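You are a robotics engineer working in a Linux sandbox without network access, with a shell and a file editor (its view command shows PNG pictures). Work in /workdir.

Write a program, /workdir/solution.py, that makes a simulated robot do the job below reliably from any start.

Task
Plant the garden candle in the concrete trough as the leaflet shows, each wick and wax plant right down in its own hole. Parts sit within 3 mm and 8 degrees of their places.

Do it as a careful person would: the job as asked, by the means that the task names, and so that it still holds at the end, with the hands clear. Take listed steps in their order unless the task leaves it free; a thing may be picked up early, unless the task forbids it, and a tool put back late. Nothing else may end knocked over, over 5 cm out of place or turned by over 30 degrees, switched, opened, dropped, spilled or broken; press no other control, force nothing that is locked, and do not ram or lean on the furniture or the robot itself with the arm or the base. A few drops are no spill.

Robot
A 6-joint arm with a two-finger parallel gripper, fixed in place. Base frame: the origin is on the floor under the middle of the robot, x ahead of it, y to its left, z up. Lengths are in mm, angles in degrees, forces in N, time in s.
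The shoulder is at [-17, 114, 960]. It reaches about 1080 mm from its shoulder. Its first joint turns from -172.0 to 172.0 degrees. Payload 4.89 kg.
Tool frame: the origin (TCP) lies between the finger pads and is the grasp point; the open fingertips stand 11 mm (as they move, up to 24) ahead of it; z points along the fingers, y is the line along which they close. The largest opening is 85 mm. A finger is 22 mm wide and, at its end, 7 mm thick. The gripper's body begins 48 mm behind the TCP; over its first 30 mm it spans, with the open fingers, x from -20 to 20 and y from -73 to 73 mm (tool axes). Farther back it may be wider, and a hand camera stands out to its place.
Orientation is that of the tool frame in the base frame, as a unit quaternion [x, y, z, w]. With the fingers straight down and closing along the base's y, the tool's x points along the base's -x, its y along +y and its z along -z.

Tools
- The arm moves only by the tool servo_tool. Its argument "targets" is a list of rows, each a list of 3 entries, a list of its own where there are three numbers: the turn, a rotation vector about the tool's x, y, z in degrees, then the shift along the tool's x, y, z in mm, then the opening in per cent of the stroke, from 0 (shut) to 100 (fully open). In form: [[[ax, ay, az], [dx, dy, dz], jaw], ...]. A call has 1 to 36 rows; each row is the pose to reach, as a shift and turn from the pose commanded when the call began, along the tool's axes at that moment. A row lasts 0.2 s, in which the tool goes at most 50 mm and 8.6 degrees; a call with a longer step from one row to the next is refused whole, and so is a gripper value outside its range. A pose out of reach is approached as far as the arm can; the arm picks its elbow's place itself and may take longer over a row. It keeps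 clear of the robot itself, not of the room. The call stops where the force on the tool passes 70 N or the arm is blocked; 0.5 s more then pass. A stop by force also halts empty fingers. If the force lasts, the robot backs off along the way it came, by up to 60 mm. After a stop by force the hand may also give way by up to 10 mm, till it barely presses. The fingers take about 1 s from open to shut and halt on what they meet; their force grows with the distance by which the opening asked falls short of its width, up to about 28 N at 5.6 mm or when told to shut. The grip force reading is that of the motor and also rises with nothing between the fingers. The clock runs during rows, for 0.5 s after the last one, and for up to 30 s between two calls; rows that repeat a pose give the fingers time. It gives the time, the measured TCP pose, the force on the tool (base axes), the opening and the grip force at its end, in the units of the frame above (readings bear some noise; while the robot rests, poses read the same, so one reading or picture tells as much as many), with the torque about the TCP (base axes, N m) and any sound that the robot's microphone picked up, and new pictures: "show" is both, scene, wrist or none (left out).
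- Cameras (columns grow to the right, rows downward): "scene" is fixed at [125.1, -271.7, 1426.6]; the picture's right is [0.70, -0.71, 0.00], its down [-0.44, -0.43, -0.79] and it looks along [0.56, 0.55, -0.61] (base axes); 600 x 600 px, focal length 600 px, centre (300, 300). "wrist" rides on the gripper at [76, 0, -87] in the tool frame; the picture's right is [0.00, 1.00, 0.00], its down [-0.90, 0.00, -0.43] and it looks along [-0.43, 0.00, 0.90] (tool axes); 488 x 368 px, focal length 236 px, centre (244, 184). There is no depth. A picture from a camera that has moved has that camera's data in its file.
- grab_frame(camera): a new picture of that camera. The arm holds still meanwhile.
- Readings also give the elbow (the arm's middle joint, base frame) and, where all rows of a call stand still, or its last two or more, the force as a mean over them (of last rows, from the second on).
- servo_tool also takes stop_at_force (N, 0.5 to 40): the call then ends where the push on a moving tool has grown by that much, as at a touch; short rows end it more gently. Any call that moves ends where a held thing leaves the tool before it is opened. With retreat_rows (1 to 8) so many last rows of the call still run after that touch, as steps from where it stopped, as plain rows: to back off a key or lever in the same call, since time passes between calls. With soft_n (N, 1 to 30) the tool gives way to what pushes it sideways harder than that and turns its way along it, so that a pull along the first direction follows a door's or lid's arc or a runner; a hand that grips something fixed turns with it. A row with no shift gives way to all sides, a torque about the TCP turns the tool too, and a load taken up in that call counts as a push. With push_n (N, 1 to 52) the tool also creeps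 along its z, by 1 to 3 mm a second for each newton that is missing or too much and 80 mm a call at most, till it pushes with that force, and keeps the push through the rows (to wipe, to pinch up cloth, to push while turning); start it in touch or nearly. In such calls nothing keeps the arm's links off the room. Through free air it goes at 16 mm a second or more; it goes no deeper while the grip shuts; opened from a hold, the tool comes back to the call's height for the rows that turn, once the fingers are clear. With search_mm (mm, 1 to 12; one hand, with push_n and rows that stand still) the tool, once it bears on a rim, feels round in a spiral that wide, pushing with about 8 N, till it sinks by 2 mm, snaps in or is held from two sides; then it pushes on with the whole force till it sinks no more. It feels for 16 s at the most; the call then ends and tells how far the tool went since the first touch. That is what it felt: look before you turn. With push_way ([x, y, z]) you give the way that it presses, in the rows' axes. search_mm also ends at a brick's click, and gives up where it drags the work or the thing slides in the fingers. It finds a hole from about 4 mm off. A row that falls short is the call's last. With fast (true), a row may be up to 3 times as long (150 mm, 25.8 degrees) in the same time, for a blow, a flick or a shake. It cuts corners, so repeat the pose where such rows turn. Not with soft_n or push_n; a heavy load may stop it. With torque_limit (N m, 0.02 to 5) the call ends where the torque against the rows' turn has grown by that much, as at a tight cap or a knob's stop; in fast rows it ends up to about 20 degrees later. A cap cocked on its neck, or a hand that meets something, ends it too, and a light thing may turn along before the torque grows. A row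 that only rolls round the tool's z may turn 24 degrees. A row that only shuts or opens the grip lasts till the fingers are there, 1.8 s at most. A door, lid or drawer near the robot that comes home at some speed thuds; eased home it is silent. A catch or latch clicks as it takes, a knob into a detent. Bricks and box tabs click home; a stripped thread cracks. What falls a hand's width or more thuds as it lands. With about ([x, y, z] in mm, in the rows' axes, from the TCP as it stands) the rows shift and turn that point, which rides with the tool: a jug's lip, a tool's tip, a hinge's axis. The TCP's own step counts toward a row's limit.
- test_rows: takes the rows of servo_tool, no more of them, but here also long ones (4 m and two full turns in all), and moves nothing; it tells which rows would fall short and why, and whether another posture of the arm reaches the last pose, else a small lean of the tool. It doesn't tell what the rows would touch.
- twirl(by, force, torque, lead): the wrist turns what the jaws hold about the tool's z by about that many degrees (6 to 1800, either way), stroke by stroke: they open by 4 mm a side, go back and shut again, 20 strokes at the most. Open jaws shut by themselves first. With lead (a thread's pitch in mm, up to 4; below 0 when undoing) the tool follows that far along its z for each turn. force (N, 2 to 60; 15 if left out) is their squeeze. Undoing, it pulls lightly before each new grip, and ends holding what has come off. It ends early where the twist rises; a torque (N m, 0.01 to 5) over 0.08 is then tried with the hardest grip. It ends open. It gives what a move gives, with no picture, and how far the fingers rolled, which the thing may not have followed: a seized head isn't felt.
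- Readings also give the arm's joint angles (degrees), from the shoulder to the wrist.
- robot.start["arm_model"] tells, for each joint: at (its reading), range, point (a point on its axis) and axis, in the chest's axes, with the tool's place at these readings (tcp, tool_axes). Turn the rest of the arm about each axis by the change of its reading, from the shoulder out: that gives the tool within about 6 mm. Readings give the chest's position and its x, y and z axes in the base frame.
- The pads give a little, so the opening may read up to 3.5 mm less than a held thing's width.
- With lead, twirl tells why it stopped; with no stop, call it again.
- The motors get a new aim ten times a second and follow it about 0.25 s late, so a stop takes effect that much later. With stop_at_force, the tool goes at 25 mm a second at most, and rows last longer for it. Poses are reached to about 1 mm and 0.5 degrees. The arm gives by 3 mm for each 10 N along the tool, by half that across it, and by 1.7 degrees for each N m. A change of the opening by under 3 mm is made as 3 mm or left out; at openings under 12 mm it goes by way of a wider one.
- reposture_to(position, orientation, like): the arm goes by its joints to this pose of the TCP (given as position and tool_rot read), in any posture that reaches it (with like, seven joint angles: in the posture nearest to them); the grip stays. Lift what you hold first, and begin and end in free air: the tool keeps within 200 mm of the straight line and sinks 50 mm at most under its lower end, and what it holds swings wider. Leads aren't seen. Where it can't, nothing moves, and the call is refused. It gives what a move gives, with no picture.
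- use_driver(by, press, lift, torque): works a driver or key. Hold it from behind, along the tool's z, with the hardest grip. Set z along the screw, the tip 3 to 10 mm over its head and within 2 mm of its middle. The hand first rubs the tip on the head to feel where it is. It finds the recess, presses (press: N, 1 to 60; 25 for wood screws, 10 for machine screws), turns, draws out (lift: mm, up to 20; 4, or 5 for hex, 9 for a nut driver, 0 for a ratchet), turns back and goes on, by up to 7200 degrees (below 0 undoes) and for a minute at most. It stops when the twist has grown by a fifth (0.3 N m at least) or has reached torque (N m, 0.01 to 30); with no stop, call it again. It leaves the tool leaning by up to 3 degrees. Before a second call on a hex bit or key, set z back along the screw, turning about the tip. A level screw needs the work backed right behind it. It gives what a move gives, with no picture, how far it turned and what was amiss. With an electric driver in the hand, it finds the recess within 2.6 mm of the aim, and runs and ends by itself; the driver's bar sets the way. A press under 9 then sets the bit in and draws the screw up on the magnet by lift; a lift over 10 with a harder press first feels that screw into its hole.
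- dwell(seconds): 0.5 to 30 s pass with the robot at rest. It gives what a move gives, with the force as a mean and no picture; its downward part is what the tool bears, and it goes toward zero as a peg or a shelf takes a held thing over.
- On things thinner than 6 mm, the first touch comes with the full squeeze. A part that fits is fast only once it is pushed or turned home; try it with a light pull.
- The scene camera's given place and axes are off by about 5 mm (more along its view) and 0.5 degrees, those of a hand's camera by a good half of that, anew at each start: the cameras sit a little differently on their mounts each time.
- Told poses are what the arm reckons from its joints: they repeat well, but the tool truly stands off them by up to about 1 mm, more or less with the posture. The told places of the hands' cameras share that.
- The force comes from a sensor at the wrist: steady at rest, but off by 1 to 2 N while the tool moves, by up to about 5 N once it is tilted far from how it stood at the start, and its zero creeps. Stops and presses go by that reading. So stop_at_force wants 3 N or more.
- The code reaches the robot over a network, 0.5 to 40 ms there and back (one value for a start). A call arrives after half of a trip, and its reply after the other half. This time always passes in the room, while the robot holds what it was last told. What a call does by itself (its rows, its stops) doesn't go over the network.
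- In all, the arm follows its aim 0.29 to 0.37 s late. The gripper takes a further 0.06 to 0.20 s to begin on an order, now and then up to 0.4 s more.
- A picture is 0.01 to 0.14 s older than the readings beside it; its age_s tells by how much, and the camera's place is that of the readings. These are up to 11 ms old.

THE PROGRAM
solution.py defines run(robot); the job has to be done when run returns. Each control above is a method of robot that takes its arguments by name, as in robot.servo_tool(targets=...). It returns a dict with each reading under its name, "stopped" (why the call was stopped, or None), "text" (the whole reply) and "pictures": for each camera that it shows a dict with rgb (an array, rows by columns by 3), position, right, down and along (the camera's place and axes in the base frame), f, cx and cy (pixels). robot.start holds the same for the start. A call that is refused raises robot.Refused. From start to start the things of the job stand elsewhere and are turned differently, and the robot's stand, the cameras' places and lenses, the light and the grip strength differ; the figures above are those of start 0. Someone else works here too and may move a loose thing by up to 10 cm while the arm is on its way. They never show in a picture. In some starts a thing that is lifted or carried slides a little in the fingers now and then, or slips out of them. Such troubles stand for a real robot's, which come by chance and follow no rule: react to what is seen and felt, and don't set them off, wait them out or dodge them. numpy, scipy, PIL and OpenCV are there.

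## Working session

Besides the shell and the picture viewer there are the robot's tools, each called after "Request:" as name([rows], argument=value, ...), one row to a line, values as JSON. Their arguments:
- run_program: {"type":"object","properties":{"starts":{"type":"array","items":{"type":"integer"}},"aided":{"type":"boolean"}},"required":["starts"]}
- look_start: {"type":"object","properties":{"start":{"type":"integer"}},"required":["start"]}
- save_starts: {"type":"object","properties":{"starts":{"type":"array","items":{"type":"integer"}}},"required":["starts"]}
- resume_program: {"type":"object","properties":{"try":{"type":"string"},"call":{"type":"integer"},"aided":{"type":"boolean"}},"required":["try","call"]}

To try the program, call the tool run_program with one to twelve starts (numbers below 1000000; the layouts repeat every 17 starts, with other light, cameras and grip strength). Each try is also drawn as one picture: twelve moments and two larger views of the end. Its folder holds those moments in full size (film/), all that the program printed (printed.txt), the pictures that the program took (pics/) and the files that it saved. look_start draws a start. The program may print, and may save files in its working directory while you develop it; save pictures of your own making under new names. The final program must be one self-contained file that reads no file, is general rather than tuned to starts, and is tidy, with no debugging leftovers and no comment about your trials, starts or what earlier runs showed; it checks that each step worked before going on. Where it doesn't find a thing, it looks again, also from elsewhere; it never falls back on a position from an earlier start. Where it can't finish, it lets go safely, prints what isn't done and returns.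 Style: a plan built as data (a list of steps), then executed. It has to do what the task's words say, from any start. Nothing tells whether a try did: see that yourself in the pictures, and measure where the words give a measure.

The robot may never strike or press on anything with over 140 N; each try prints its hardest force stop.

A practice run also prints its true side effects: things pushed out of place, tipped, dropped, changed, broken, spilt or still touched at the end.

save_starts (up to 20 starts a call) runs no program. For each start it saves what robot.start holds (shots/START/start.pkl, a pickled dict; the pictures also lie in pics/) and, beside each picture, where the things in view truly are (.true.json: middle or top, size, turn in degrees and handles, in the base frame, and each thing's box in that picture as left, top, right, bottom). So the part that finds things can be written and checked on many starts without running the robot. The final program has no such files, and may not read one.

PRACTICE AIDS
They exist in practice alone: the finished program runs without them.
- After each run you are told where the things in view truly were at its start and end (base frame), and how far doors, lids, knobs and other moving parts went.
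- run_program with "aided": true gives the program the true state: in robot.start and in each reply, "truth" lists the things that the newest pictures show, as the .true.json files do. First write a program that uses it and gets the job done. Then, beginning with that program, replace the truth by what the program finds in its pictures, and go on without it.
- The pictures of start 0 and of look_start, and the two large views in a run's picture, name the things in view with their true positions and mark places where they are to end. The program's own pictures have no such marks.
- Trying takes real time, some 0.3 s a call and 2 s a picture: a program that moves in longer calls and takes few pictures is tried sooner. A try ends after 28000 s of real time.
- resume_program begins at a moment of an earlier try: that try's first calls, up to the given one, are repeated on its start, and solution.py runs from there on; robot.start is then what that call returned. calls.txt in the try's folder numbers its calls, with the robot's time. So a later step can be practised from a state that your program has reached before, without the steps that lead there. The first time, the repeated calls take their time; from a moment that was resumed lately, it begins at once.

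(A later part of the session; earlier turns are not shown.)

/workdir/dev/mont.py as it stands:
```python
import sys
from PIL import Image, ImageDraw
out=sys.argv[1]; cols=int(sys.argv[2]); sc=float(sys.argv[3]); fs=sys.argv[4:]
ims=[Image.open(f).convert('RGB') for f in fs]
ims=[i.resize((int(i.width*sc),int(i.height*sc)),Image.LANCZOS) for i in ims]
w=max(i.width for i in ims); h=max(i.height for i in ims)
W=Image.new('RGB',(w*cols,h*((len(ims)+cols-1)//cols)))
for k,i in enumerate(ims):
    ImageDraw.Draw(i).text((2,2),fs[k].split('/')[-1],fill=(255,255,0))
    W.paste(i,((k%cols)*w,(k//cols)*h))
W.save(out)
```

```bash
cd /workdir; python3 -c "
import json,pickle,numpy as np
for s in range(17):
    D=[]
    for k in (s,s+17):
        d={}
        for c in ['scene','wrist']:
            for t in json.load(open(f'shots/{k}/pics/000_{c}.true.json'))['things']:
                if 'size' in t: d[t['name']]=t
        D.append(d)
    m=[(n,D[0][n]['centre'],D[1][n]['centre'],D[0][n]['tilt'],D[1][n]['tilt']) for n in D[0] if n in D[1] and ('wax' in n or 'trough' in n) and np.linalg.norm(np.subtract(D[0][n]['centre'],D[1][n]['centre']))>1]
    st=pickle.load(open(f'shots/{s+17}/start.pkl','rb'))
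    print(s,m[:2],st['position'],st['pictures']['scene']['position'],st['arm_model']['point'][0], D[1].get('garden candle leaflet',{}).get('centre'))
"
cat > /tmp/a.py <<'EOF'
import pickle,cv2,numpy as np
# rectify the leaflet of each start onto a reference view with feature matching
ref=pickle.load(open('/workdir/shots/4/start.pkl','rb'))['pictures']['scene']['rgb']
q=np.float32([[287,139],[506,170],[441,374],[232,299]])
H=cv2.getPerspectiveTransform(q,np.float32([[0,0],[420,0],[420,300],[0,300]]))
T=cv2.warpPerspective(ref,H,(420,300),flags=cv2.INTER_CUBIC)
sift=cv2.AffineFeature_create(cv2.SIFT_create()); s2=cv2.SIFT_create()
k0,d0=sift.detectAndCompute(cv2.cvtColor(T,cv2.COLOR_RGB2GRAY),None)
out=[]
for s in range(34):
    im=cv2.resize(pickle.load(open(f'/workdir/shots/{s}/start.pkl','rb'))['pictures']['scene']['rgb'],None,fx=2,fy=2,interpolation=cv2.INTER_CUBIC)
    k,d=s2.detectAndCompute(cv2.cvtColor(im,cv2.COLOR_RGB2GRAY),None)
    m=cv2.BFMatcher().match(d,d0); m=sorted(m,key=lambda x:x.distance)[:150]
    Hh,_=cv2.findHomography(np.float32([k[x.queryIdx].pt for x in m]),np.float32([k0[x.trainIdx].pt for x in m]),cv2.RANSAC,3)
    o=cv2.warpPerspective(im,Hh,(420,300))[190:300,140:420].copy()
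    cv2.putText(o,str(s),(2,12),0,.5,(255,0,0)); out.append(o)
out.append(out[0]*0)
cv2.imwrite('/workdir/pics/m.png',np.vstack([np.hstack(out[i:i+5]) for i in range(0,35,5)])[...,::-1])
EOF
python3 /tmp/a.py
```

```text
0 [] [437.4, 237.2, 991.6] [ 296.7 -162.6 1640.5] [60.0, 0.0, 0.0] None
1 [] [388.4, 456.2, 995.8] [ 188.3 -534.5 1797.8] [60.0, 0.0, 0.0] None
2 [] [443.8, -97.7, 1087.1] [ 234.5  190.8 1822.5] [60.0, 0.0, 0.0] None
3 [] [299.9, 499.7, 1025.5] [ 143.5 -613.8 1617. ] [60.0, 0.0, 0.0] None
4 [] [487.9, 107.4, 1099.0] [ -67.9 -809.8 1912.9] [60.0, 0.0, 0.0] None
5 [] [559.9, 22.5, 1014.6] [ 333.5  303.7 1761.3] [60.0, 0.0, 0.0] [946.0, 120.0, 873.0]
6 [] [351.8, 515.0, 1017.4] [ 226.7 -324.8 1458.3] [60.0, 0.0, 0.0] None
7 [] [524.2, 198.3, 1059.7] [ 555.3 -259.3 1629.5] [60.0, 0.0, 0.0] None
8 [] [217.0, 483.0, 1028.9] [ 207.6 -244.2 1576.3] [60.0, 0.0, 0.0] None
9 [] [553.6, -89.0, 1072.7] [ 118.6  651.5 1498.9] [60.0, 0.0, 0.0] None
10 [] [572.8, -178.4, 1096.8] [ 224.9  638.4 1642.4] [60.0, 0.0, 0.0] None
11 [] [463.4, -153.2, 1092.1] [ 273.7  149.9 1768.5] [60.0, 0.0, 0.0] None
12 [] [563.2, 177.9, 1018.6] [ 195.5 -442.9 1400.2] [60.0, 0.0, 0.0] [818.0, 292.0, 873.0]
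13 [] [219.7, 477.2, 1054.2] [  163.8 -1055.4  1915.4] [60.0, 0.0, 0.0] None
14 [] [507.0, -96.5, 991.6] [ 317.   270.5 1730.3] [60.0, 0.0, 0.0] None
15 [] [498.4, 243.3, 1077.3] [ 207.8 -218.4 1504.6] [60.0, 0.0, 0.0] None
16 [] [562.7, -143.9, 1047.1] [ 341.2   86.6 1770.5] [60.0, 0.0, 0.0] None
```

View /workdir/pics/m.png

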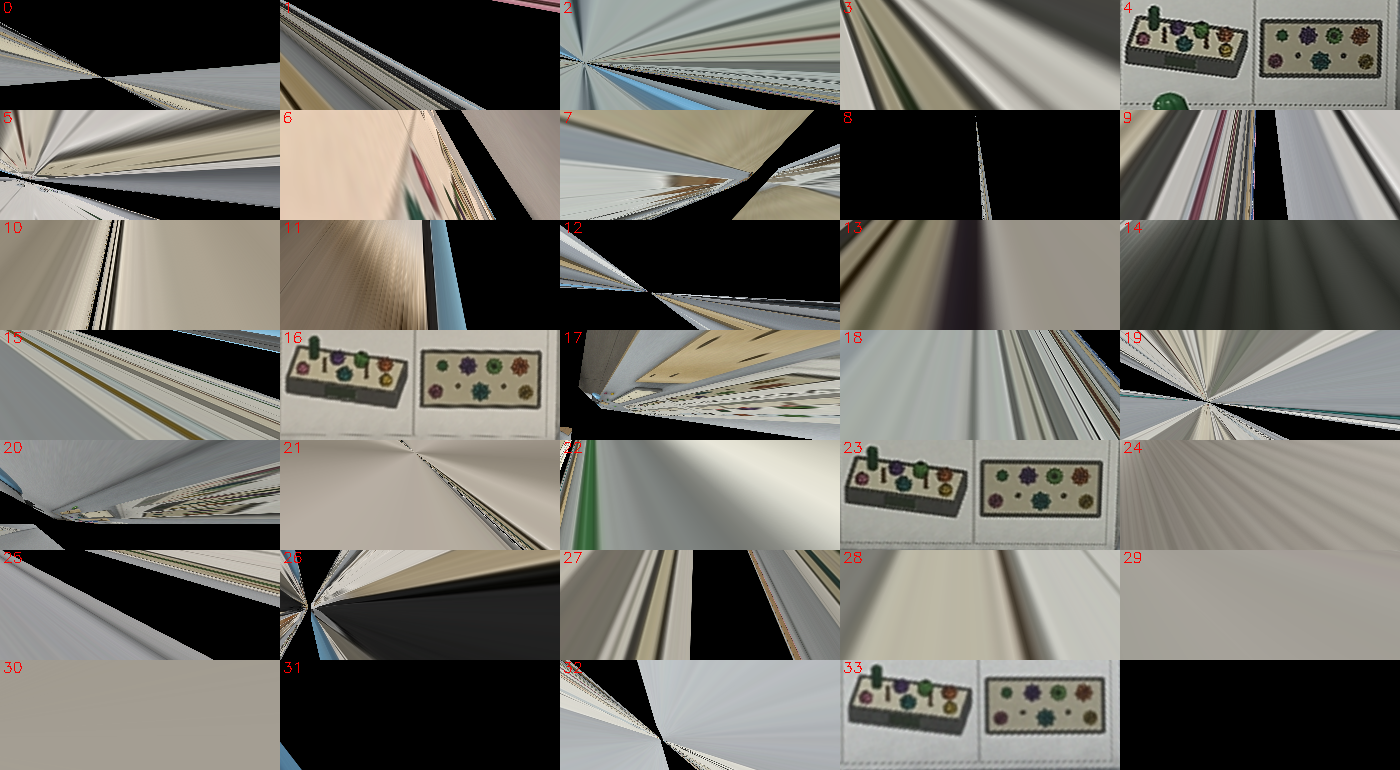

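```bash
cd /workdir; cat > /tmp/a.py <<'EOF'
import pickle,cv2,numpy as np
from scipy.optimize import minimize
def proj(c,P):
    d=P-c['position']; z=d@c['along']
    return np.stack([c['cx']+c['f']*(d@c['right'])/z,c['cy']+c['f']*(d@c['down'])/z],-1)
def face(x,y,yaw,lean=25,W=420,H=292):
    a=np.radians(yaw); r=np.array([np.cos(a),np.sin(a),0]); b=np.array([-np.sin(a),np.cos(a),0])
    up=b*np.sin(np.radians(lean))+[0,0,np.cos(np.radians(lean))]
    o=np.array([x,y,740.])-b*96.5
    return np.array([o-r*W/2+up*H,o+r*W/2+up*H,o+r*W/2,o-r*W/2])
def rect(c,im,q,w=420,h=292):
    H=cv2.getPerspectiveTransform(np.float32([[0,0],[w,0],[w,h],[0,h]])-.5,np.float32(proj(c,q))-.5)
    return cv2.warpPerspective(im,H,(w,h),flags=cv2.INTER_LINEAR|cv2.WARP_INVERSE_MAP)
cam=lambda s:pickle.load(open(f'/workdir/shots/{s}/start.pkl','rb'))['pictures']['scene']
c=cam(22); T=rect(c,c['rgb'],face(946,120,-89)); cv2.imwrite('/workdir/pics/T.png',T[...,::-1])
Ts=cv2.resize(cv2.GaussianBlur(T.mean(2).astype('f4'),(0,0),5),(42,29),interpolation=cv2.INTER_AREA); Ts-=Ts.mean(); Ts/=np.linalg.norm(Ts)
out=[]
for s in range(34):
    c=cam(s); g=cv2.GaussianBlur(c['rgb'].mean(2).astype('f4'),(0,0),3)
    def sc(p):
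        r=rect(c,g,face(*p),42,29); r=r-r.mean(); return -(r*Ts).sum()/(np.linalg.norm(r)+1e-6)
    L=sorted([(sc((x,y,a)),x,y,a) for x in range(750,1150,14) for y in range(50,480,14) for a in (-105,-97,-90,-83,-75)])
    b=min([minimize(sc,l[1:],method='Nelder-Mead',options=dict(initial_simplex=np.array(l[1:])+np.vstack([np.zeros(3),np.diag([6,6,3])]))) for l in L[:6]],key=lambda r:r.fun)
    print(s,b.x.round(0),round(b.fun,2),end=' | ')
    o=rect(c,c['rgb'],face(*b.x))[180:290,140:420].copy()
    cv2.putText(o,str(s),(2,12),0,.5,(255,0,0)); out.append(o)
out.append(out[0]*0)
cv2.imwrite('/workdir/pics/m.png',np.vstack([np.hstack(out[i:i+5]) for i in range(0,35,5)])[...,::-1])
EOF
python3 /tmp/a.py
```

```text
0 [1065.  176. -105.] -0.88 | 1 [1053.  201.  -86.] -0.5 | 2 [892. 341. -91.] -0.83 | 3 [977. 340. -93.] -0.53 | 4 [920. 291. -94.] -0.67 | 5 [952. 130. -90.] -0.94 | 6 [986. 122. -90.] -0.67 | 7 [1025.  146.  -77.] -0.9 | 8 [986. 235. -90.] -0.6 | 9 [969. 331. -87.] -0.84 | 10 [944. 393. -78.] -0.57 | 11 [1002.  225.  -94.] -0.92 | 12 [1029.  438. -106.] -0.44 | 13 [1018.  327.  -81.] -0.95 | 14 [918. 230. -98.] -0.85 | 15 [925. 376. -97.] -0.85 | 16 [1006.  242.  -90.] -0.86 | 17 [1066.  189. -105.] -0.84 | 18 [864. 386. -88.] -0.85 | 19 [896. 337. -91.] -0.88 | 20 [965. 346. -92.] -0.86 | 21 [928. 284. -94.] -0.87 | 22 [946. 120. -89.] -0.99 | 23 [988. 108. -90.] -0.71 | 24 [1006.  141.  -78.] -0.9 | 25 [972. 212. -90.] -0.62 | 26 [962. 338. -87.] -0.89 | 27 [1128.   47.  -80.] -0.52 | 28 [1012.  239.  -95.] -0.91 | 29 [ 839.  352. -105.] -0.33 | 30 [993. 331. -81.] -0.85 | 31 [920. 213. -97.] -0.91 | 32 [918. 343. -97.] -0.81 | 33 [1006.  236.  -90.] -0.91 | 
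```

View /workdir/pics/m.png

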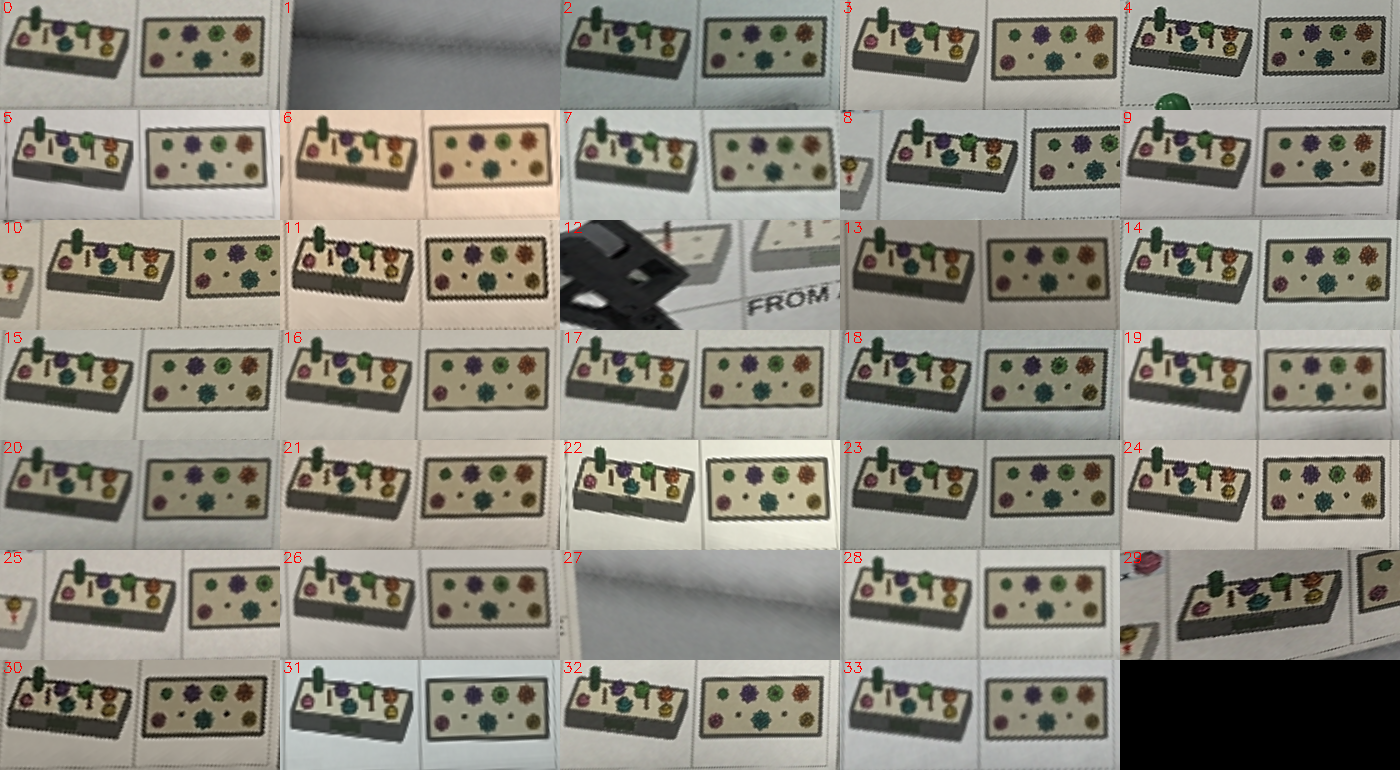

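```bash
cd /workdir
cat > dev/base0.py <<'EOF'
import numpy as np, pickle, time
from scipy.spatial.transform import Rotation as Rot

def rz(a): return Rot.from_euler('z',a,degrees=True).as_matrix()
def ry(a): return Rot.from_euler('y',a,degrees=True).as_matrix()
def rx(a): return Rot.from_euler('x',a,degrees=True).as_matrix()
DOWN=np.diag([-1.,1.,-1.])
CAM=np.array([76.,0,-87])
class Arm:
    def __init__(s,robot):
        s.r=robot; s.last=robot.start
        s.sync(); s.jaw=s.last['width']/.85 if s.last['width']<84 else 100
        s.log=[]
    def sync(s):
        s.p=np.array(s.last['position'],float); s.R=Rot.from_quat(s.last['tool_rot']).as_matrix()
    def go(s,p=None,R=None,jaw=None,step=40,turn=8,hold=0,tag='',**kw):
        p=s.p if p is None else np.array(p,float); R=s.R if R is None else R
        if jaw is not None: s.jaw=jaw
        while True:
            d=s.R.T@(p-s.p); rv=Rot.from_matrix(s.R.T@R).as_rotvec(degrees=True)
            n=max(1,int(np.ceil(max(np.linalg.norm(d)/step,np.linalg.norm(rv)/turn))))
            m=min(n,30)
            rows=[[list(rv*i/n),list(d*i/n),s.jaw] for i in range(1,m+1)]
            if m==n: rows+=[rows[-1]]*hold
            k=dict(kw)
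            if m<n: k.pop('show',None)
            o=s.r.servo_tool(targets=rows,**k); s.last=o; o['tag']=tag; s.log.append(o)
            s.p=s.p+s.R@d*m/n; s.R=s.R@Rot.from_rotvec(rv*m/n,degrees=True).as_matrix()
            Rm=Rot.from_quat(o['tool_rot']).as_matrix()
            e=np.array(o['position'])-s.p; er=Rot.from_matrix(s.R.T@Rm).as_rotvec(degrees=True)
            print(len(s.log),tag,np.round(o['position'],1),'err',np.round(e,1),np.round(er,1),o['stopped'],o['ft_force'],o['width'],o['finger_force'],o['clock'])
            if o['stopped'] or np.linalg.norm(e)>3 or np.linalg.norm(er)>1.5 or 'push_n' in kw:
                s.sync(); print('   ',[l for l in o['text'].split('\n') if l.split(':')[0] not in ('clock','position','tool_rot','ft_force','width','finger_force','elbow','chest position','chest axes','joint angles',"joints allow a turn about the tool's z of")]); return o
            if m==n: return o
    def look(s,target,dist,yaw=0,pitch=0,show='wrist',tag=''):
        R=rz(yaw)@ry(-pitch)@DOWN
        al=R@np.array([-.4294,0,.9031])
        return s.go(np.array(target)-al*dist-R@CAM,R,show=show,tag=tag)
    def save(s):
        pickle.dump([s.r.start]+s.log,open('log.pkl','wb'))
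    def truth(s,name):
        for o in s.log[::-1]+[s.r.start]:
            for t in o.get('truth') or []:
                if name in t['name']: return t
EOF
cat > dev/e2.py <<'EOF'
def run(robot):
    a=Arm(robot)
    c=robot.start['pictures']['scene']
    al=np.array(c['along']); yaw=np.degrees(np.arctan2(al[1],al[0])); el=np.degrees(np.arcsin(-al[2]))
    print(yaw,el)
    base=rz(yaw)@ry(el)@DOWN     # fingers along the picture's down
    base=np.stack([-al,np.cross(c['down'],-al),c['down']],1)
    p=np.array(c['position'])+al*380+np.array(c['down'])*90
    a.go(p,base,show='both')
    a.go(jaw=42,hold=3,show='both')
    a.go(R=base@rz(90),show='scene')
    a.go(jaw=0,hold=3,show='both')
    a.go(jaw=100,hold=3,show='scene')
    a.go(R=base,show='scene')
    a.go(R=base@rz(-90),show='scene')
    a.save()
EOF
cat dev/base0.py dev/e2.py > solution.py
```

```text
(no output)
```

Request:
run_program(starts=[9])

```text
start 9: the program ran to its end; ended at 19 s after 7 calls; force stops 0; side effects: none; picture: runs/005_start9/film.png
truly, at the start (base frame, mm): concrete candle trough middle [700.0, 236.0, 763.0], turned -172.0 degrees; tall wax cactus middle [880.0, 11.0, 752.0], turned 88.0 degrees; purple wax rosette middle [615.0, -13.0, 759.0], turned -104.0 degrees; round wax cactus middle [610.0, 561.0, 764.0], turned 180.0 degrees; orange wax rosette middle [775.0, 554.0, 759.0], turned -91.0 degrees; pink wax bloom middle [691.0, 88.0, 766.0], turned 93.0 degrees; teal wax rosette middle [557.0, 57.0, 759.0], turned -176.0 degrees; yellow wax bloom middle [586.0, 445.0, 759.0], turned -11.0 degrees; wooden tube wick middle [740.0, 440.0, 771.0], turned -92.0 degrees; wooden tube wick middle [738.0, 382.0, 771.0], turned -92.0 degrees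; plant board middle [749.0, 57.0, 750.0], turned -92.0 degrees; blue taper box middle [648.0, -100.0, 753.0], turned 2.0 degrees; pink melt box middle [623.0, -185.0, 757.0], turned -4.0 degrees
truly, at the end (base frame, mm): concrete candle trough middle [700.0, 236.0, 763.0], turned -172.0 degrees; tall wax cactus middle [880.0, 11.0, 752.0], turned 88.0 degrees; purple wax rosette middle [615.0, -13.0, 759.0], turned -104.0 degrees; round wax cactus middle [610.0, 561.0, 764.0], turned 180.0 degrees; pink wax bloom middle [691.0, 88.0, 766.0], turned 93.0 degrees; teal wax rosette middle [557.0, 57.0, 759.0], turned -176.0 degrees; pink melt box middle [623.0, -185.0, 757.0], turned -4.0 degrees; brown carton left bottom flap middle [593.0, -325.0, 748.0], turned to 0.0 degrees (shut 90.0, open 0.0); blue taper box middle [648.0, -100.0, 753.0], turned 2.0 degrees; brown carton front bottom flap middle [589.0, -355.0, 742.0], turned to 0.0 degrees (shut 90.0, open 0.0); brown carton left wall middle [678.0, -325.0, 748.0], turned to 2.0 degrees (shut 90.0, open 0.0); brown carton middle [678.0, -355.0, 742.0], turned -90.0 degrees
truly, parts that move: brown carton left bottom flap turns from 90 (shut) to 0 (open) degrees: 0 at the start, 0 to 0 on the way, 0 at the end; brown carton front bottom flap turns from 90 (shut) to 0 (open) degrees: 0 at the start, 0 to 0 on the way, 0 at the end; brown carton left wall turns from 90 (shut) to 0 (open) degrees: 2 at the start, 2 to 2 on the way, 2 at the end
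70.12735162265513 34.485663009300644
1  [ 461.9 -204.6 1066.6] err [-0.8 -0.7  1.1] [-0.2 -0.   0. ] None [0.0, -0.4, 0.8] 85.3 0.1 2.7
2  [ 461.9 -204.5 1066.1] err [-0.8 -0.6  0.6] [-0.1  0.   0.1] None [0.1, 0.2, 0.5] 35.6 0.1 5.0
3  [ 461.8 -204.4 1066.2] err [-0.9 -0.5  0.7] [-0.  -0.  -0.1] None [-0.4, -0.4, 1.2] 35.6 0.0 8.1
4  [ 462.  -204.4 1066.2] err [-0.7 -0.5  0.7] [ 0.   0.1 -0. ] None [-0.1, -0.2, 0.4] 0.0 19.8 10.1
5  [ 462.  -204.4 1066.2] err [-0.7 -0.5  0.7] [ 0.   0.1 -0. ] None [-0.4, -0.3, 0.5] 85.3 0.1 12.8
6  [ 462.1 -204.3 1065.6] err [-0.6 -0.4  0.1] [0.  0.1 0.1] None [-0.4, -0.3, 0.6] 85.3 0.0 15.9
7  [ 462.7 -203.3 1065.9] err [0.  0.6 0.4] [-0.4 -0.2 12.3] None [-0.3, -0.2, 0.8] 85.3 0.0 18.8
    ['torque: [0.08, -0.08, 0.06]', 'out of reach, approached as far as the arm can: row 11 (row 11: joint 6 at its end (1 is at the shoulder); short by 1.0 mm and 5.0 degrees)']
```

```bash
cd /workdir; cat > /tmp/a.py <<'EOF'
import pickle,cv2,numpy as np
from scipy.spatial.transform import Rotation as Rot
L=pickle.load(open('runs/005_start9/log.pkl','rb'))
def proj(c,P):
    d=P-c['position']; z=d@c['along']
    return np.stack([c['cx']+c['f']*(d@c['right'])/z,c['cy']+c['f']*(d@c['down'])/z],-1)
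out=[]
for i,ax in ((1,1),(2,1),(3,0),(5,0)):
    o=L[i]; c=o['pictures']['scene']; R=Rot.from_quat(o['tool_rot']).as_matrix(); p=np.array(o['position'])
    k=2.5
    u,v=np.meshgrid(np.arange(-110,110,1/k),np.arange(-220,40,1/k))
    P=p+u[...,None]*R[:,ax]+v[...,None]*R[:,2]
    m=(proj(c,P)-.5).astype('f4'); im=cv2.remap(c['rgb'],m[...,0],m[...,1],cv2.INTER_CUBIC)
    im=(255*(im/255.)**.55).astype('u1')
    for g in range(-100,101,20):
        x=int((g+110)*k); im[::4,x]=(255,0,0); cv2.putText(im,str(g),(x-10,10),0,.35,(0,0,255))
    for g in range(-200,41,20):
        y=min(int((g+220)*k),im.shape[0]-1); im[y,::4]=(255,0,0); cv2.putText(im,str(g),(0,y),0,.35,(0,0,255))
    out.append(im)
cv2.imwrite('pics/m.png',np.vstack([np.hstack(out[:2]),np.hstack(out[2:])])[...,::-1])
EOF
python3 /tmp/a.py
```

```text
(no output)
```

View /workdir/pics/m.png

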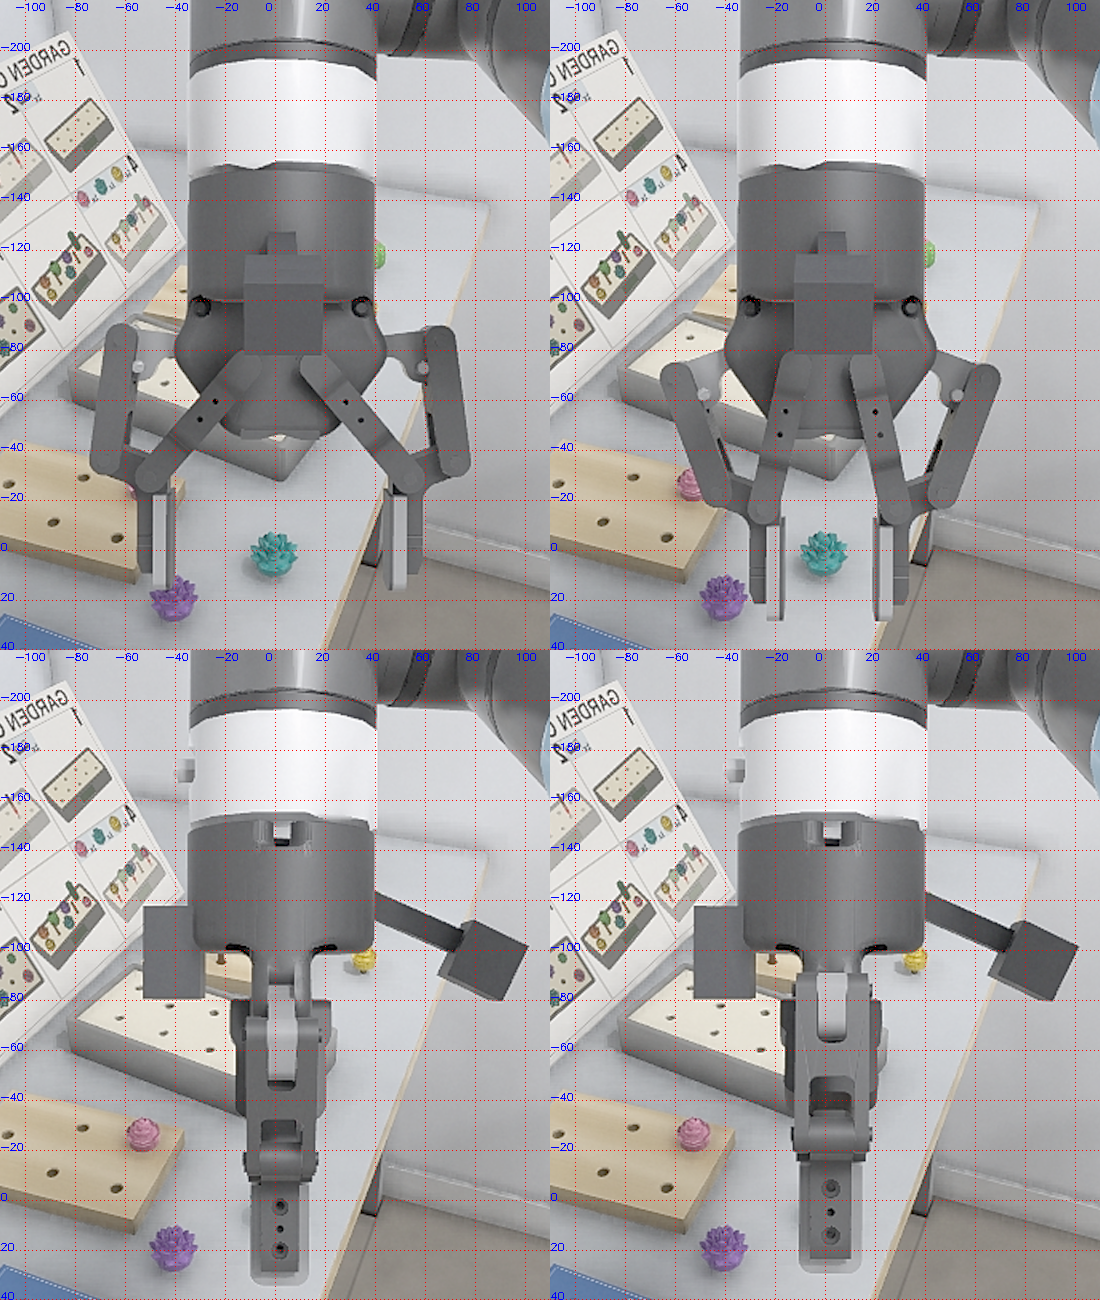

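```bash
cd /workdir
cat > dev/util.py <<'EOF'
import pickle,cv2,numpy as np
from scipy.spatial.transform import Rotation as Rot
def proj(c,P):
    d=P-c['position']; z=d@c['along']
    return np.stack([c['cx']+c['f']*(d@c['right'])/z,c['cy']+c['f']*(d@c['down'])/z],-1)
def warp(c,o,ex,ey,xs,ys):
    u,v=np.meshgrid(xs,ys); P=np.asarray(o)+u[...,None]*ex+v[...,None]*ey
    m=(proj(c,P)-.5).astype('f4'); return cv2.remap(c['rgb'],m[...,0],m[...,1],cv2.INTER_CUBIC)
def save(f,im): cv2.imwrite(f,np.ascontiguousarray(im[...,::-1]))
def grid(ims,cols):
    h=max(i.shape[0] for i in ims); w=max(i.shape[1] for i in ims)
    W=np.zeros((h*((len(ims)+cols-1)//cols),w*cols,3),'u1')
    for k,i in enumerate(ims): W[k//cols*h:k//cols*h+i.shape[0],k%cols*w:k%cols*w+i.shape[1]]=i if i.ndim==3 else i[...,None]
    return W
EOF
cat > /tmp/a.py <<'EOF'
import sys; sys.path.insert(0,'dev')
from util import *
L=pickle.load(open('runs/003_start0/log.pkl','rb'))
a=np.radians(-95); ex=np.array([np.cos(a),np.sin(a),0]); ey=np.array([-np.sin(a),np.cos(a),0])
out=[]
for i in (4,5):
    c=L[i]['pictures']['wrist']; k=4.5
    im=warp(c,[816,220,780],ex,ey,np.arange(-135,135,1/k),np.arange(68,-68,-1/k))
    for g in range(-120,121,20):
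        x=int((g+135)*k); im[::6,x]=(255,0,0); cv2.putText(im,str(g),(x-10,10),0,.4,(0,0,255))
    for g in range(-60,61,20):
        y=int((68-g)*k); im[y,::6]=(255,0,0); cv2.putText(im,str(g),(0,y),0,.4,(0,0,255))
    out.append(im)
save('pics/m.png',grid(out,1))
EOF
python3 /tmp/a.py
```

```text
(no output)
```

View /workdir/pics/m.png

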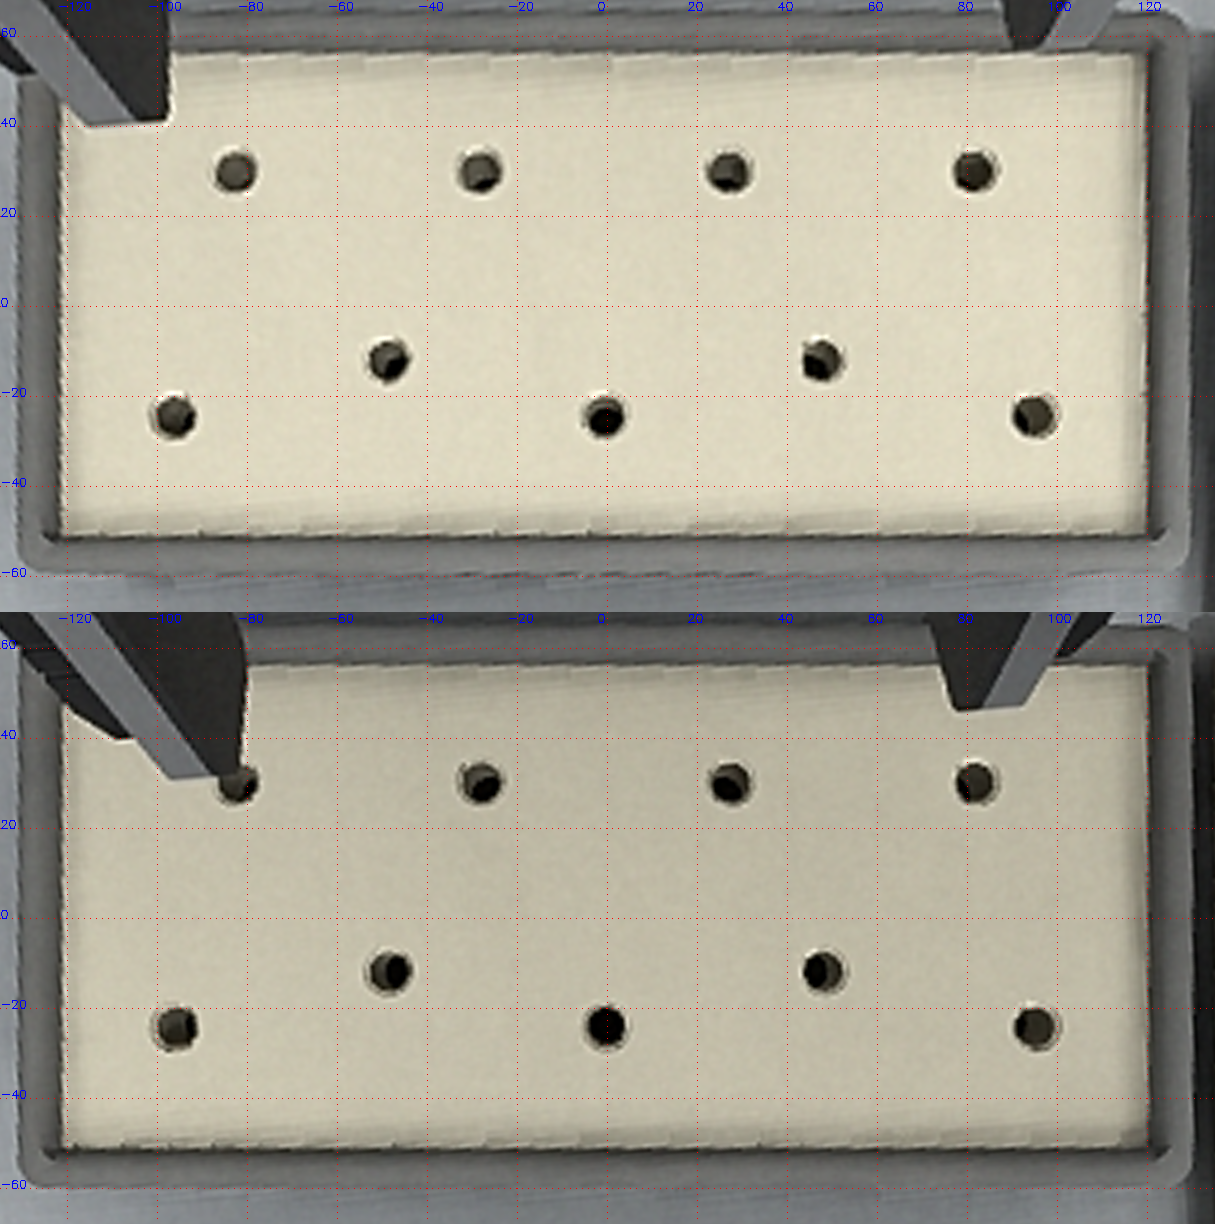

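```bash
cd /workdir; cat > dev/p1_geom.py <<'EOF'
# ---------------------------------------------------------------- geometry

UP = np.array([0.0, 0.0, 1.0])


def unit(v):
    v = np.asarray(v, float)
    return v / np.maximum(np.linalg.norm(v, axis=-1, keepdims=True), 1e-9)


def turn(axis, degrees):
    """Rotation matrices about a unit axis, for one angle or an array of them."""
    vectors = np.radians(np.asarray(degrees, float))[..., None] * np.asarray(axis, float)
    flat = Rotation.from_rotvec(vectors.reshape(-1, 3)).as_matrix()
    return flat.reshape(vectors.shape[:-1] + (3, 3))


def heading(azimuth, tilt=90.0):
    """Unit vectors that lean from the vertical by tilt, toward azimuth."""
    a, t = np.broadcast_arrays(np.radians(azimuth), np.radians(tilt))
    return np.stack([np.sin(t) * np.cos(a), np.sin(t) * np.sin(a), np.cos(t)], -1)


def angle_between(a, b):
    return np.degrees(np.arccos(np.clip(np.sum(unit(a) * unit(b), -1), -1, 1)))


def frame_about(axis):
    """A frame whose z is axis and whose y is level."""
    y = np.cross(UP, axis)
    y = unit(y) if np.linalg.norm(y) > 1e-6 else np.array([0.0, 1.0, 0.0])
    return np.stack([np.cross(y, axis), y, axis], 1)


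def swing(a, b):
    """The smallest rotation that takes direction a to direction b."""
    return turn(unit(np.cross(a, b)), angle_between(a, b))


class Kinematics:
    """The arm in its elbow-up posture; all methods take arrays of poses."""

    LOW = np.array([-168.0, -92.0, 12.0, -62.0, 18.0, -171.0])
    HIGH = np.array([168.0, 109.0, 158.0, 269.0, 162.0, 171.0])

    def __init__(self, start):
        model = start["arm_model"]
        point, axis = np.array(model["point"]), np.array(model["axis"])
        side = axis[1]
        flat = point - np.outer((point - point[0]) @ side, side)
        self.base = point[0] + np.array(start["chest position"])
        self.upper = np.linalg.norm(flat[3] - flat[0])
        self.fore = np.linalg.norm(flat[4] - flat[3])
        self.offset = (point[5] - point[0]) @ side
        self.wrist = abs((point[6] - point[5]) @ axis[5])
        self.hand = abs((np.array(model["tcp"]) - point[5]) @ axis[6])

    def inverse(self, p, R):
        """Joint angles; not finite where the pose is out of reach."""
        x, z = R[..., 0], R[..., 2]
        w = p - self.hand * z - self.base
        with np.errstate(invalid="ignore"):
            q1 = np.degrees(np.arctan2(w[..., 1], w[..., 0])
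                            - np.arcsin(self.offset / np.hypot(w[..., 0], w[..., 1])))
            out, side = heading(q1), heading(q1 + 90)
            u = unit(np.cross(z, side))
            v = w - self.wrist * u
            r, h = np.sum(v * out, -1), v[..., 2]
            q3 = np.arccos((r * r + h * h - self.upper ** 2 - self.fore ** 2)
                           / (2 * self.upper * self.fore))
        q2 = np.arctan2(r, h) - np.arctan2(self.fore * np.sin(q3), self.upper + self.fore * np.cos(q3))
        q4 = q2 + q3 + np.arctan2(u[..., 2], np.sum(u * out, -1))
        q5 = np.arccos(np.clip(-np.sum(z * side, -1), -1, 1))
        q6 = np.arctan2(-np.sum(x * np.cross(z, u), -1), -np.sum(x * u, -1))
        return np.concatenate([q1[..., None], np.degrees(np.stack([q2, q3, q4, q5, q6], -1))], -1)

    def allowed(self, q):
        with np.errstate(invalid="ignore"):
            return np.all((q >= self.LOW) & (q <= self.HIGH), -1)

    def links(self, q):
        """Elbow, end of the forearm, the wrist's two directions and its middle."""
        q1, q2, q3, q4 = np.moveaxis(q[..., :4], -1, 0)
        side = heading(q1 + 90)
        elbow = self.base + self.upper * heading(q1, q2)
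        end = elbow + self.fore * heading(q1, q2 + q3)
        u = heading(q1, q2 + q3 - q4 + 90)
        return elbow, end, side, u, end + self.offset * side + self.wrist * u

    def forward(self, q):
        _, _, side, u, middle = self.links(q)
        q5, q6 = np.radians(q[..., 4:5]), np.radians(q[..., 5:6])
        z = np.sin(q5) * np.cross(side, u) - np.cos(q5) * side
        x = -u * np.cos(q6) - np.cross(z, u) * np.sin(q6)
        return middle + self.hand * z, np.stack([x, np.cross(z, x), z], -1)

    def balls(self, q):
        """Centres and radii of balls that cover the forearm and the wrist."""
        elbow, end, side, u, middle = self.links(q)
        centres = [middle - k * u for k in (25, 55, 85, 118)]
        centres += [end + k * side for k in (-15, 20, 60, 100)]
        centres += [end + k * (elbow - end) for k in (0.1, 0.2, 0.32, 0.45, 0.6, 0.8)]
        return np.stack(centres, -2), np.array([46.0] * 8 + [48.0] * 6)


CAMERA_AT = np.array([76.0, 0.0, -87.0])
CAMERA_ALONG = np.array([-0.4294, 0.0, 0.9031])
STROKE = 85.0
PAD_HALF = 11.0


def fingertip(opening):
    """How far the fingertips stand ahead of the TCP at this opening."""
    return np.sqrt(57.5 ** 2 - (opening / 2 - 5.6) ** 2) - 33.0


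@functools.lru_cache(maxsize=None)
def hand_balls(opening):
    """Rows x, y, z, radius (tool frame) of balls that cover the hand."""
    half, tip = opening / 2, fingertip(opening)
    finger = [(x, half + 3.5, tip - z, 3.7) for x in (-7.5, -2.5, 2.5, 7.5)
              for z in (3.5, 8.5, 14, 20, 27, 34)]
    finger += [(x, half + y, tip - 0.7, 0.7) for x in (-10.3, -5, 0, 5, 10.3) for y in (0.7, 6.3)]
    finger += [(x, half + 8.5, tip - z, 4.5) for x in (-3.8, 3.8) for z in (10, 16, 22, 29, 36)]
    knuckle = np.array([half + 25.5, tip - 51])
    crank = np.array([min(63.0, 53 + 0.3 * opening), -66 - 0.26 * opening])
    hinge = np.array([half + 7.5, tip - 44.5])
    for k in np.linspace(0, 1, 5):
        finger += [(x, *(knuckle + k * (crank - knuckle)), 7.5) for x in (-7, 7)]
        finger += [(x, *(hinge + k * (np.array([13.2, -77.5]) - hinge)), 7.5) for x in (-13, 13)]
    finger += [(x, *(knuckle + hinge) / 2, 7.5) for x in (-7, 7)]
    finger += [(0, 24, -80, 21), (0, 11, -64, 18)]
    balls = finger + [(x, -y, z, r) for x, y, z, r in finger]
    balls += [(28 * np.cos(a), 28 * np.sin(a), -110, 11) for a in np.arange(12) * np.pi / 6]
    balls += [(0, 0, z, 41) for z in (-135, -160, -185, -210, -240, -262)]
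    balls += [(x, y, z, 8) for x, z in ((84, -90), (90, -101), (72, -96), (77, -108)) for y in (-7, 7)]
    balls += [(x, y, z, 8) for x, z in ((-49, -90), (-49, -115), (-37, -90)) for y in (-9, 9)]
    balls += [(50, 0, -116, 10), (62, 0, -110, 10)]
    return np.array(balls, float)


class Box:
    def __init__(self, centre, R, half):
        self.centre, self.R, self.half = np.array(centre, float), R, np.array(half, float)
        self.reach = np.linalg.norm(self.half)

    def distance(self, points):
        d = np.abs((points - self.centre) @ self.R) - self.half
        return np.linalg.norm(np.maximum(d, 0), axis=-1) + np.minimum(d.max(-1), 0)

    def entry(self, origin, rays):
        """How far each ray runs before it meets the box (inf where it misses)."""
        o, d = (origin - self.centre) @ self.R, rays @ self.R
        d = np.where(np.abs(d) < 1e-9, 1e-9, d)
        a, b = (-self.half - o) / d, (self.half - o) / d
        near, far = np.minimum(a, b).max(-1), np.maximum(a, b).min(-1)
        return np.where((near < far) & (far > 0), near, np.inf)

    def corners(self):
        signs = np.array(list(itertools.product((-1, 1), repeat=3)))
        return self.centre + (signs * self.half) @ self.R.T
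EOF
cat > dev/p0_head.py <<'EOF'
import functools
import itertools

import cv2
import numpy as np
from scipy.optimize import least_squares
from scipy.spatial.transform import Rotation


EOF
cat > /tmp/a.py <<'EOF'
import sys; sys.path.insert(0,'dev')
from util import *
exec(open('dev/p0_head.py').read()+open('dev/p1_geom.py').read())
L=pickle.load(open('runs/003_start0/log.pkl','rb'))
K=Kinematics(L[0]); print(vars(K))
for o in L[::2]:
    p=np.array(o['position']); R=Rot.from_quat(o['tool_rot']).as_matrix()
    q=K.inverse(p,R); p2,R2=K.forward(q)
    print((q-np.delete(o['joint angles'],2)).round(1),np.abs(p2-p).max().round(3),np.abs(R2-R).max().round(4))
for o in L[:4]:
    c=o['pictures']['wrist'];p=np.array(o['position']); R=Rot.from_quat(o['tool_rot']).as_matrix()
    print((R.T@(c['position']-p)).round(2),(R.T@np.stack([c['right'],c['down'],c['along']],1)).T.round(4).ravel())
for s in range(6):
    o=pickle.load(open(f'shots/{s}/start.pkl','rb'));c=o['pictures']['wrist'];p=np.array(o['position']); R=Rot.from_quat(o['tool_rot']).as_matrix()
    print((R.T@(c['position']-p)).round(2),(R.T@np.stack([c['right'],c['down'],c['along']],1)).T.round(4).ravel(),c['f'])
print(len(hand_balls(40)))
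EOF
python3 /tmp/a.py
```

```text
{'base': array([6.000e+01, 1.000e-01, 9.599e+02]), 'upper': np.float64(424.97648365049), 'fore': np.float64(391.9467004028224), 'offset': np.float64(134.00014), 'wrist': np.float64(99.98682000000001), 'hand': np.float64(242.05279000000002)}
[ 0.  0. -0. -0.  0.  0.] 0.0 0.0
[ -0.   -0.   -0.1  -0.1 -19.1   0. ] 0.0 0.0
[-0.   0.1 -0.1 -0.   2.4 -0. ] 0.0 0.0
[ 0.  -0.  -0.  -0.1 -1.   0.1] 0.0 0.0
[-0.  -0.  -0.   0.  -0.8 -0. ] 0.0 0.0
[ -0.   0.  -0.   0. -14.  -0.] 0.0 0.0
[-0.   0.  -0.  -0.1 -1.8  0. ] 0.0 0.0
[  0.1   0.   -0.    0.  -38.1   0.1] 0.0 0.0
[ -0.    0.1  -0.   -0.1 -10.4  -0.1] 0.0 0.0
[-0.   0.  -0.  -0.1 22.  -0.1] 0.0 0.0
[ 76.5   0.3 -87.4] [ 1.700e-03  1.000e+00  8.000e-04 -9.031e-01  1.900e-03 -4.294e-01
 -4.294e-01 -1.000e-04  9.031e-01]
[ 76.25   0.13 -87.6 ] [-3.000e-04  1.000e+00  7.000e-04 -9.024e-01  2.000e-04 -4.309e-01
 -4.309e-01 -8.000e-04  9.024e-01]
[ 76.03   0.16 -87.2 ] [ 3.000e-04  1.000e+00 -7.000e-04 -9.026e-01 -1.000e-04 -4.305e-01
 -4.305e-01  8.000e-04  9.026e-01]
[ 75.9    0.1  -87.38] [ 1.000e-03  1.000e+00  3.000e-04 -9.028e-01  1.000e-03 -4.301e-01
 -4.301e-01  1.000e-04  9.028e-01]
[ 76.5   0.3 -87.4] [ 1.700e-03  1.000e+00  8.000e-04 -9.031e-01  1.900e-03 -4.294e-01
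 -4.294e-01 -1.000e-04  9.031e-01] 236.1
[ 76.4  -0.5 -87.9] [ 1.100e-03  1.000e+00 -1.700e-03 -9.032e-01  3.000e-04 -4.292e-01
 -4.292e-01  2.000e-03  9.032e-01] 236.1
[ 76.28  -0.2  -87.85] [-2.000e-04  1.000e+00  1.800e-03 -9.019e-01  6.000e-04 -4.317e-01
 -4.317e-01 -1.700e-03  9.019e-01] 236.1
[ 76.2   -0.55 -87.7 ] [ 8.000e-04  1.000e+00 -9.000e-04 -9.026e-01  3.000e-04 -4.304e-01
 -4.304e-01  1.200e-03  9.026e-01] 236.1
[ 75.9  -0.3 -87.8] [ 1.600e-03  1.000e+00 -1.000e-04 -9.028e-01  1.300e-03 -4.302e-01
 -4.302e-01  8.000e-04  9.028e-01] 236.1
[ 76.42  -0.1  -88.15] [ 7.000e-04  1.000e+00  1.300e-03 -9.033e-01  1.200e-03 -4.291e-01
 -4.291e-01 -9.000e-04  9.033e-01] 236.1
170
```

```bash
cd /workdir; python3 - <<'EOF'
s=open('dev/p1_geom.py').read()
s=s.replace("np.clip(-np.sum(z * side, -1), -1, 1)","np.clip(np.sum(z * side, -1), -1, 1)").replace("np.cross(side, u) - np.cos(q5) * side","np.cross(side, u) + np.cos(q5) * side")
open('dev/p1_geom.py','w').write(s)
EOF
cat > /tmp/a.py <<'EOF'
import sys; sys.path.insert(0,'dev')
from util import *
out=[]
for s in [17,18,19,20,21,5,6,7,25,26,27,11,29,13,31,15,16]:
    c=pickle.load(open(f'shots/{s}/start.pkl','rb'))['pictures']['scene']
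    k=.3
    im=warp(c,[0,0,740],np.array([0,1.,0]),np.array([1.,0,0]),np.arange(1050,-350,-1/k),np.arange(1350,300,-1/k))
    for g in range(-200,1001,200):
        x=int((1050-g)*k); im[::5,x]=(255,0,0); cv2.putText(im,str(g),(x-10,10),0,.35,(0,0,255))
    for g in range(400,1301,200):
        y=int((1350-g)*k); im[y,::5]=(255,0,0); cv2.putText(im,str(g),(0,y),0,.35,(0,0,255))
    cv2.putText(im,str(s%17),(380,300),0,.7,(255,255,0),2)
    out.append(im)
save('pics/m.png',grid(out,4))
EOF
python3 /tmp/a.py
```

```text
(no output)
```

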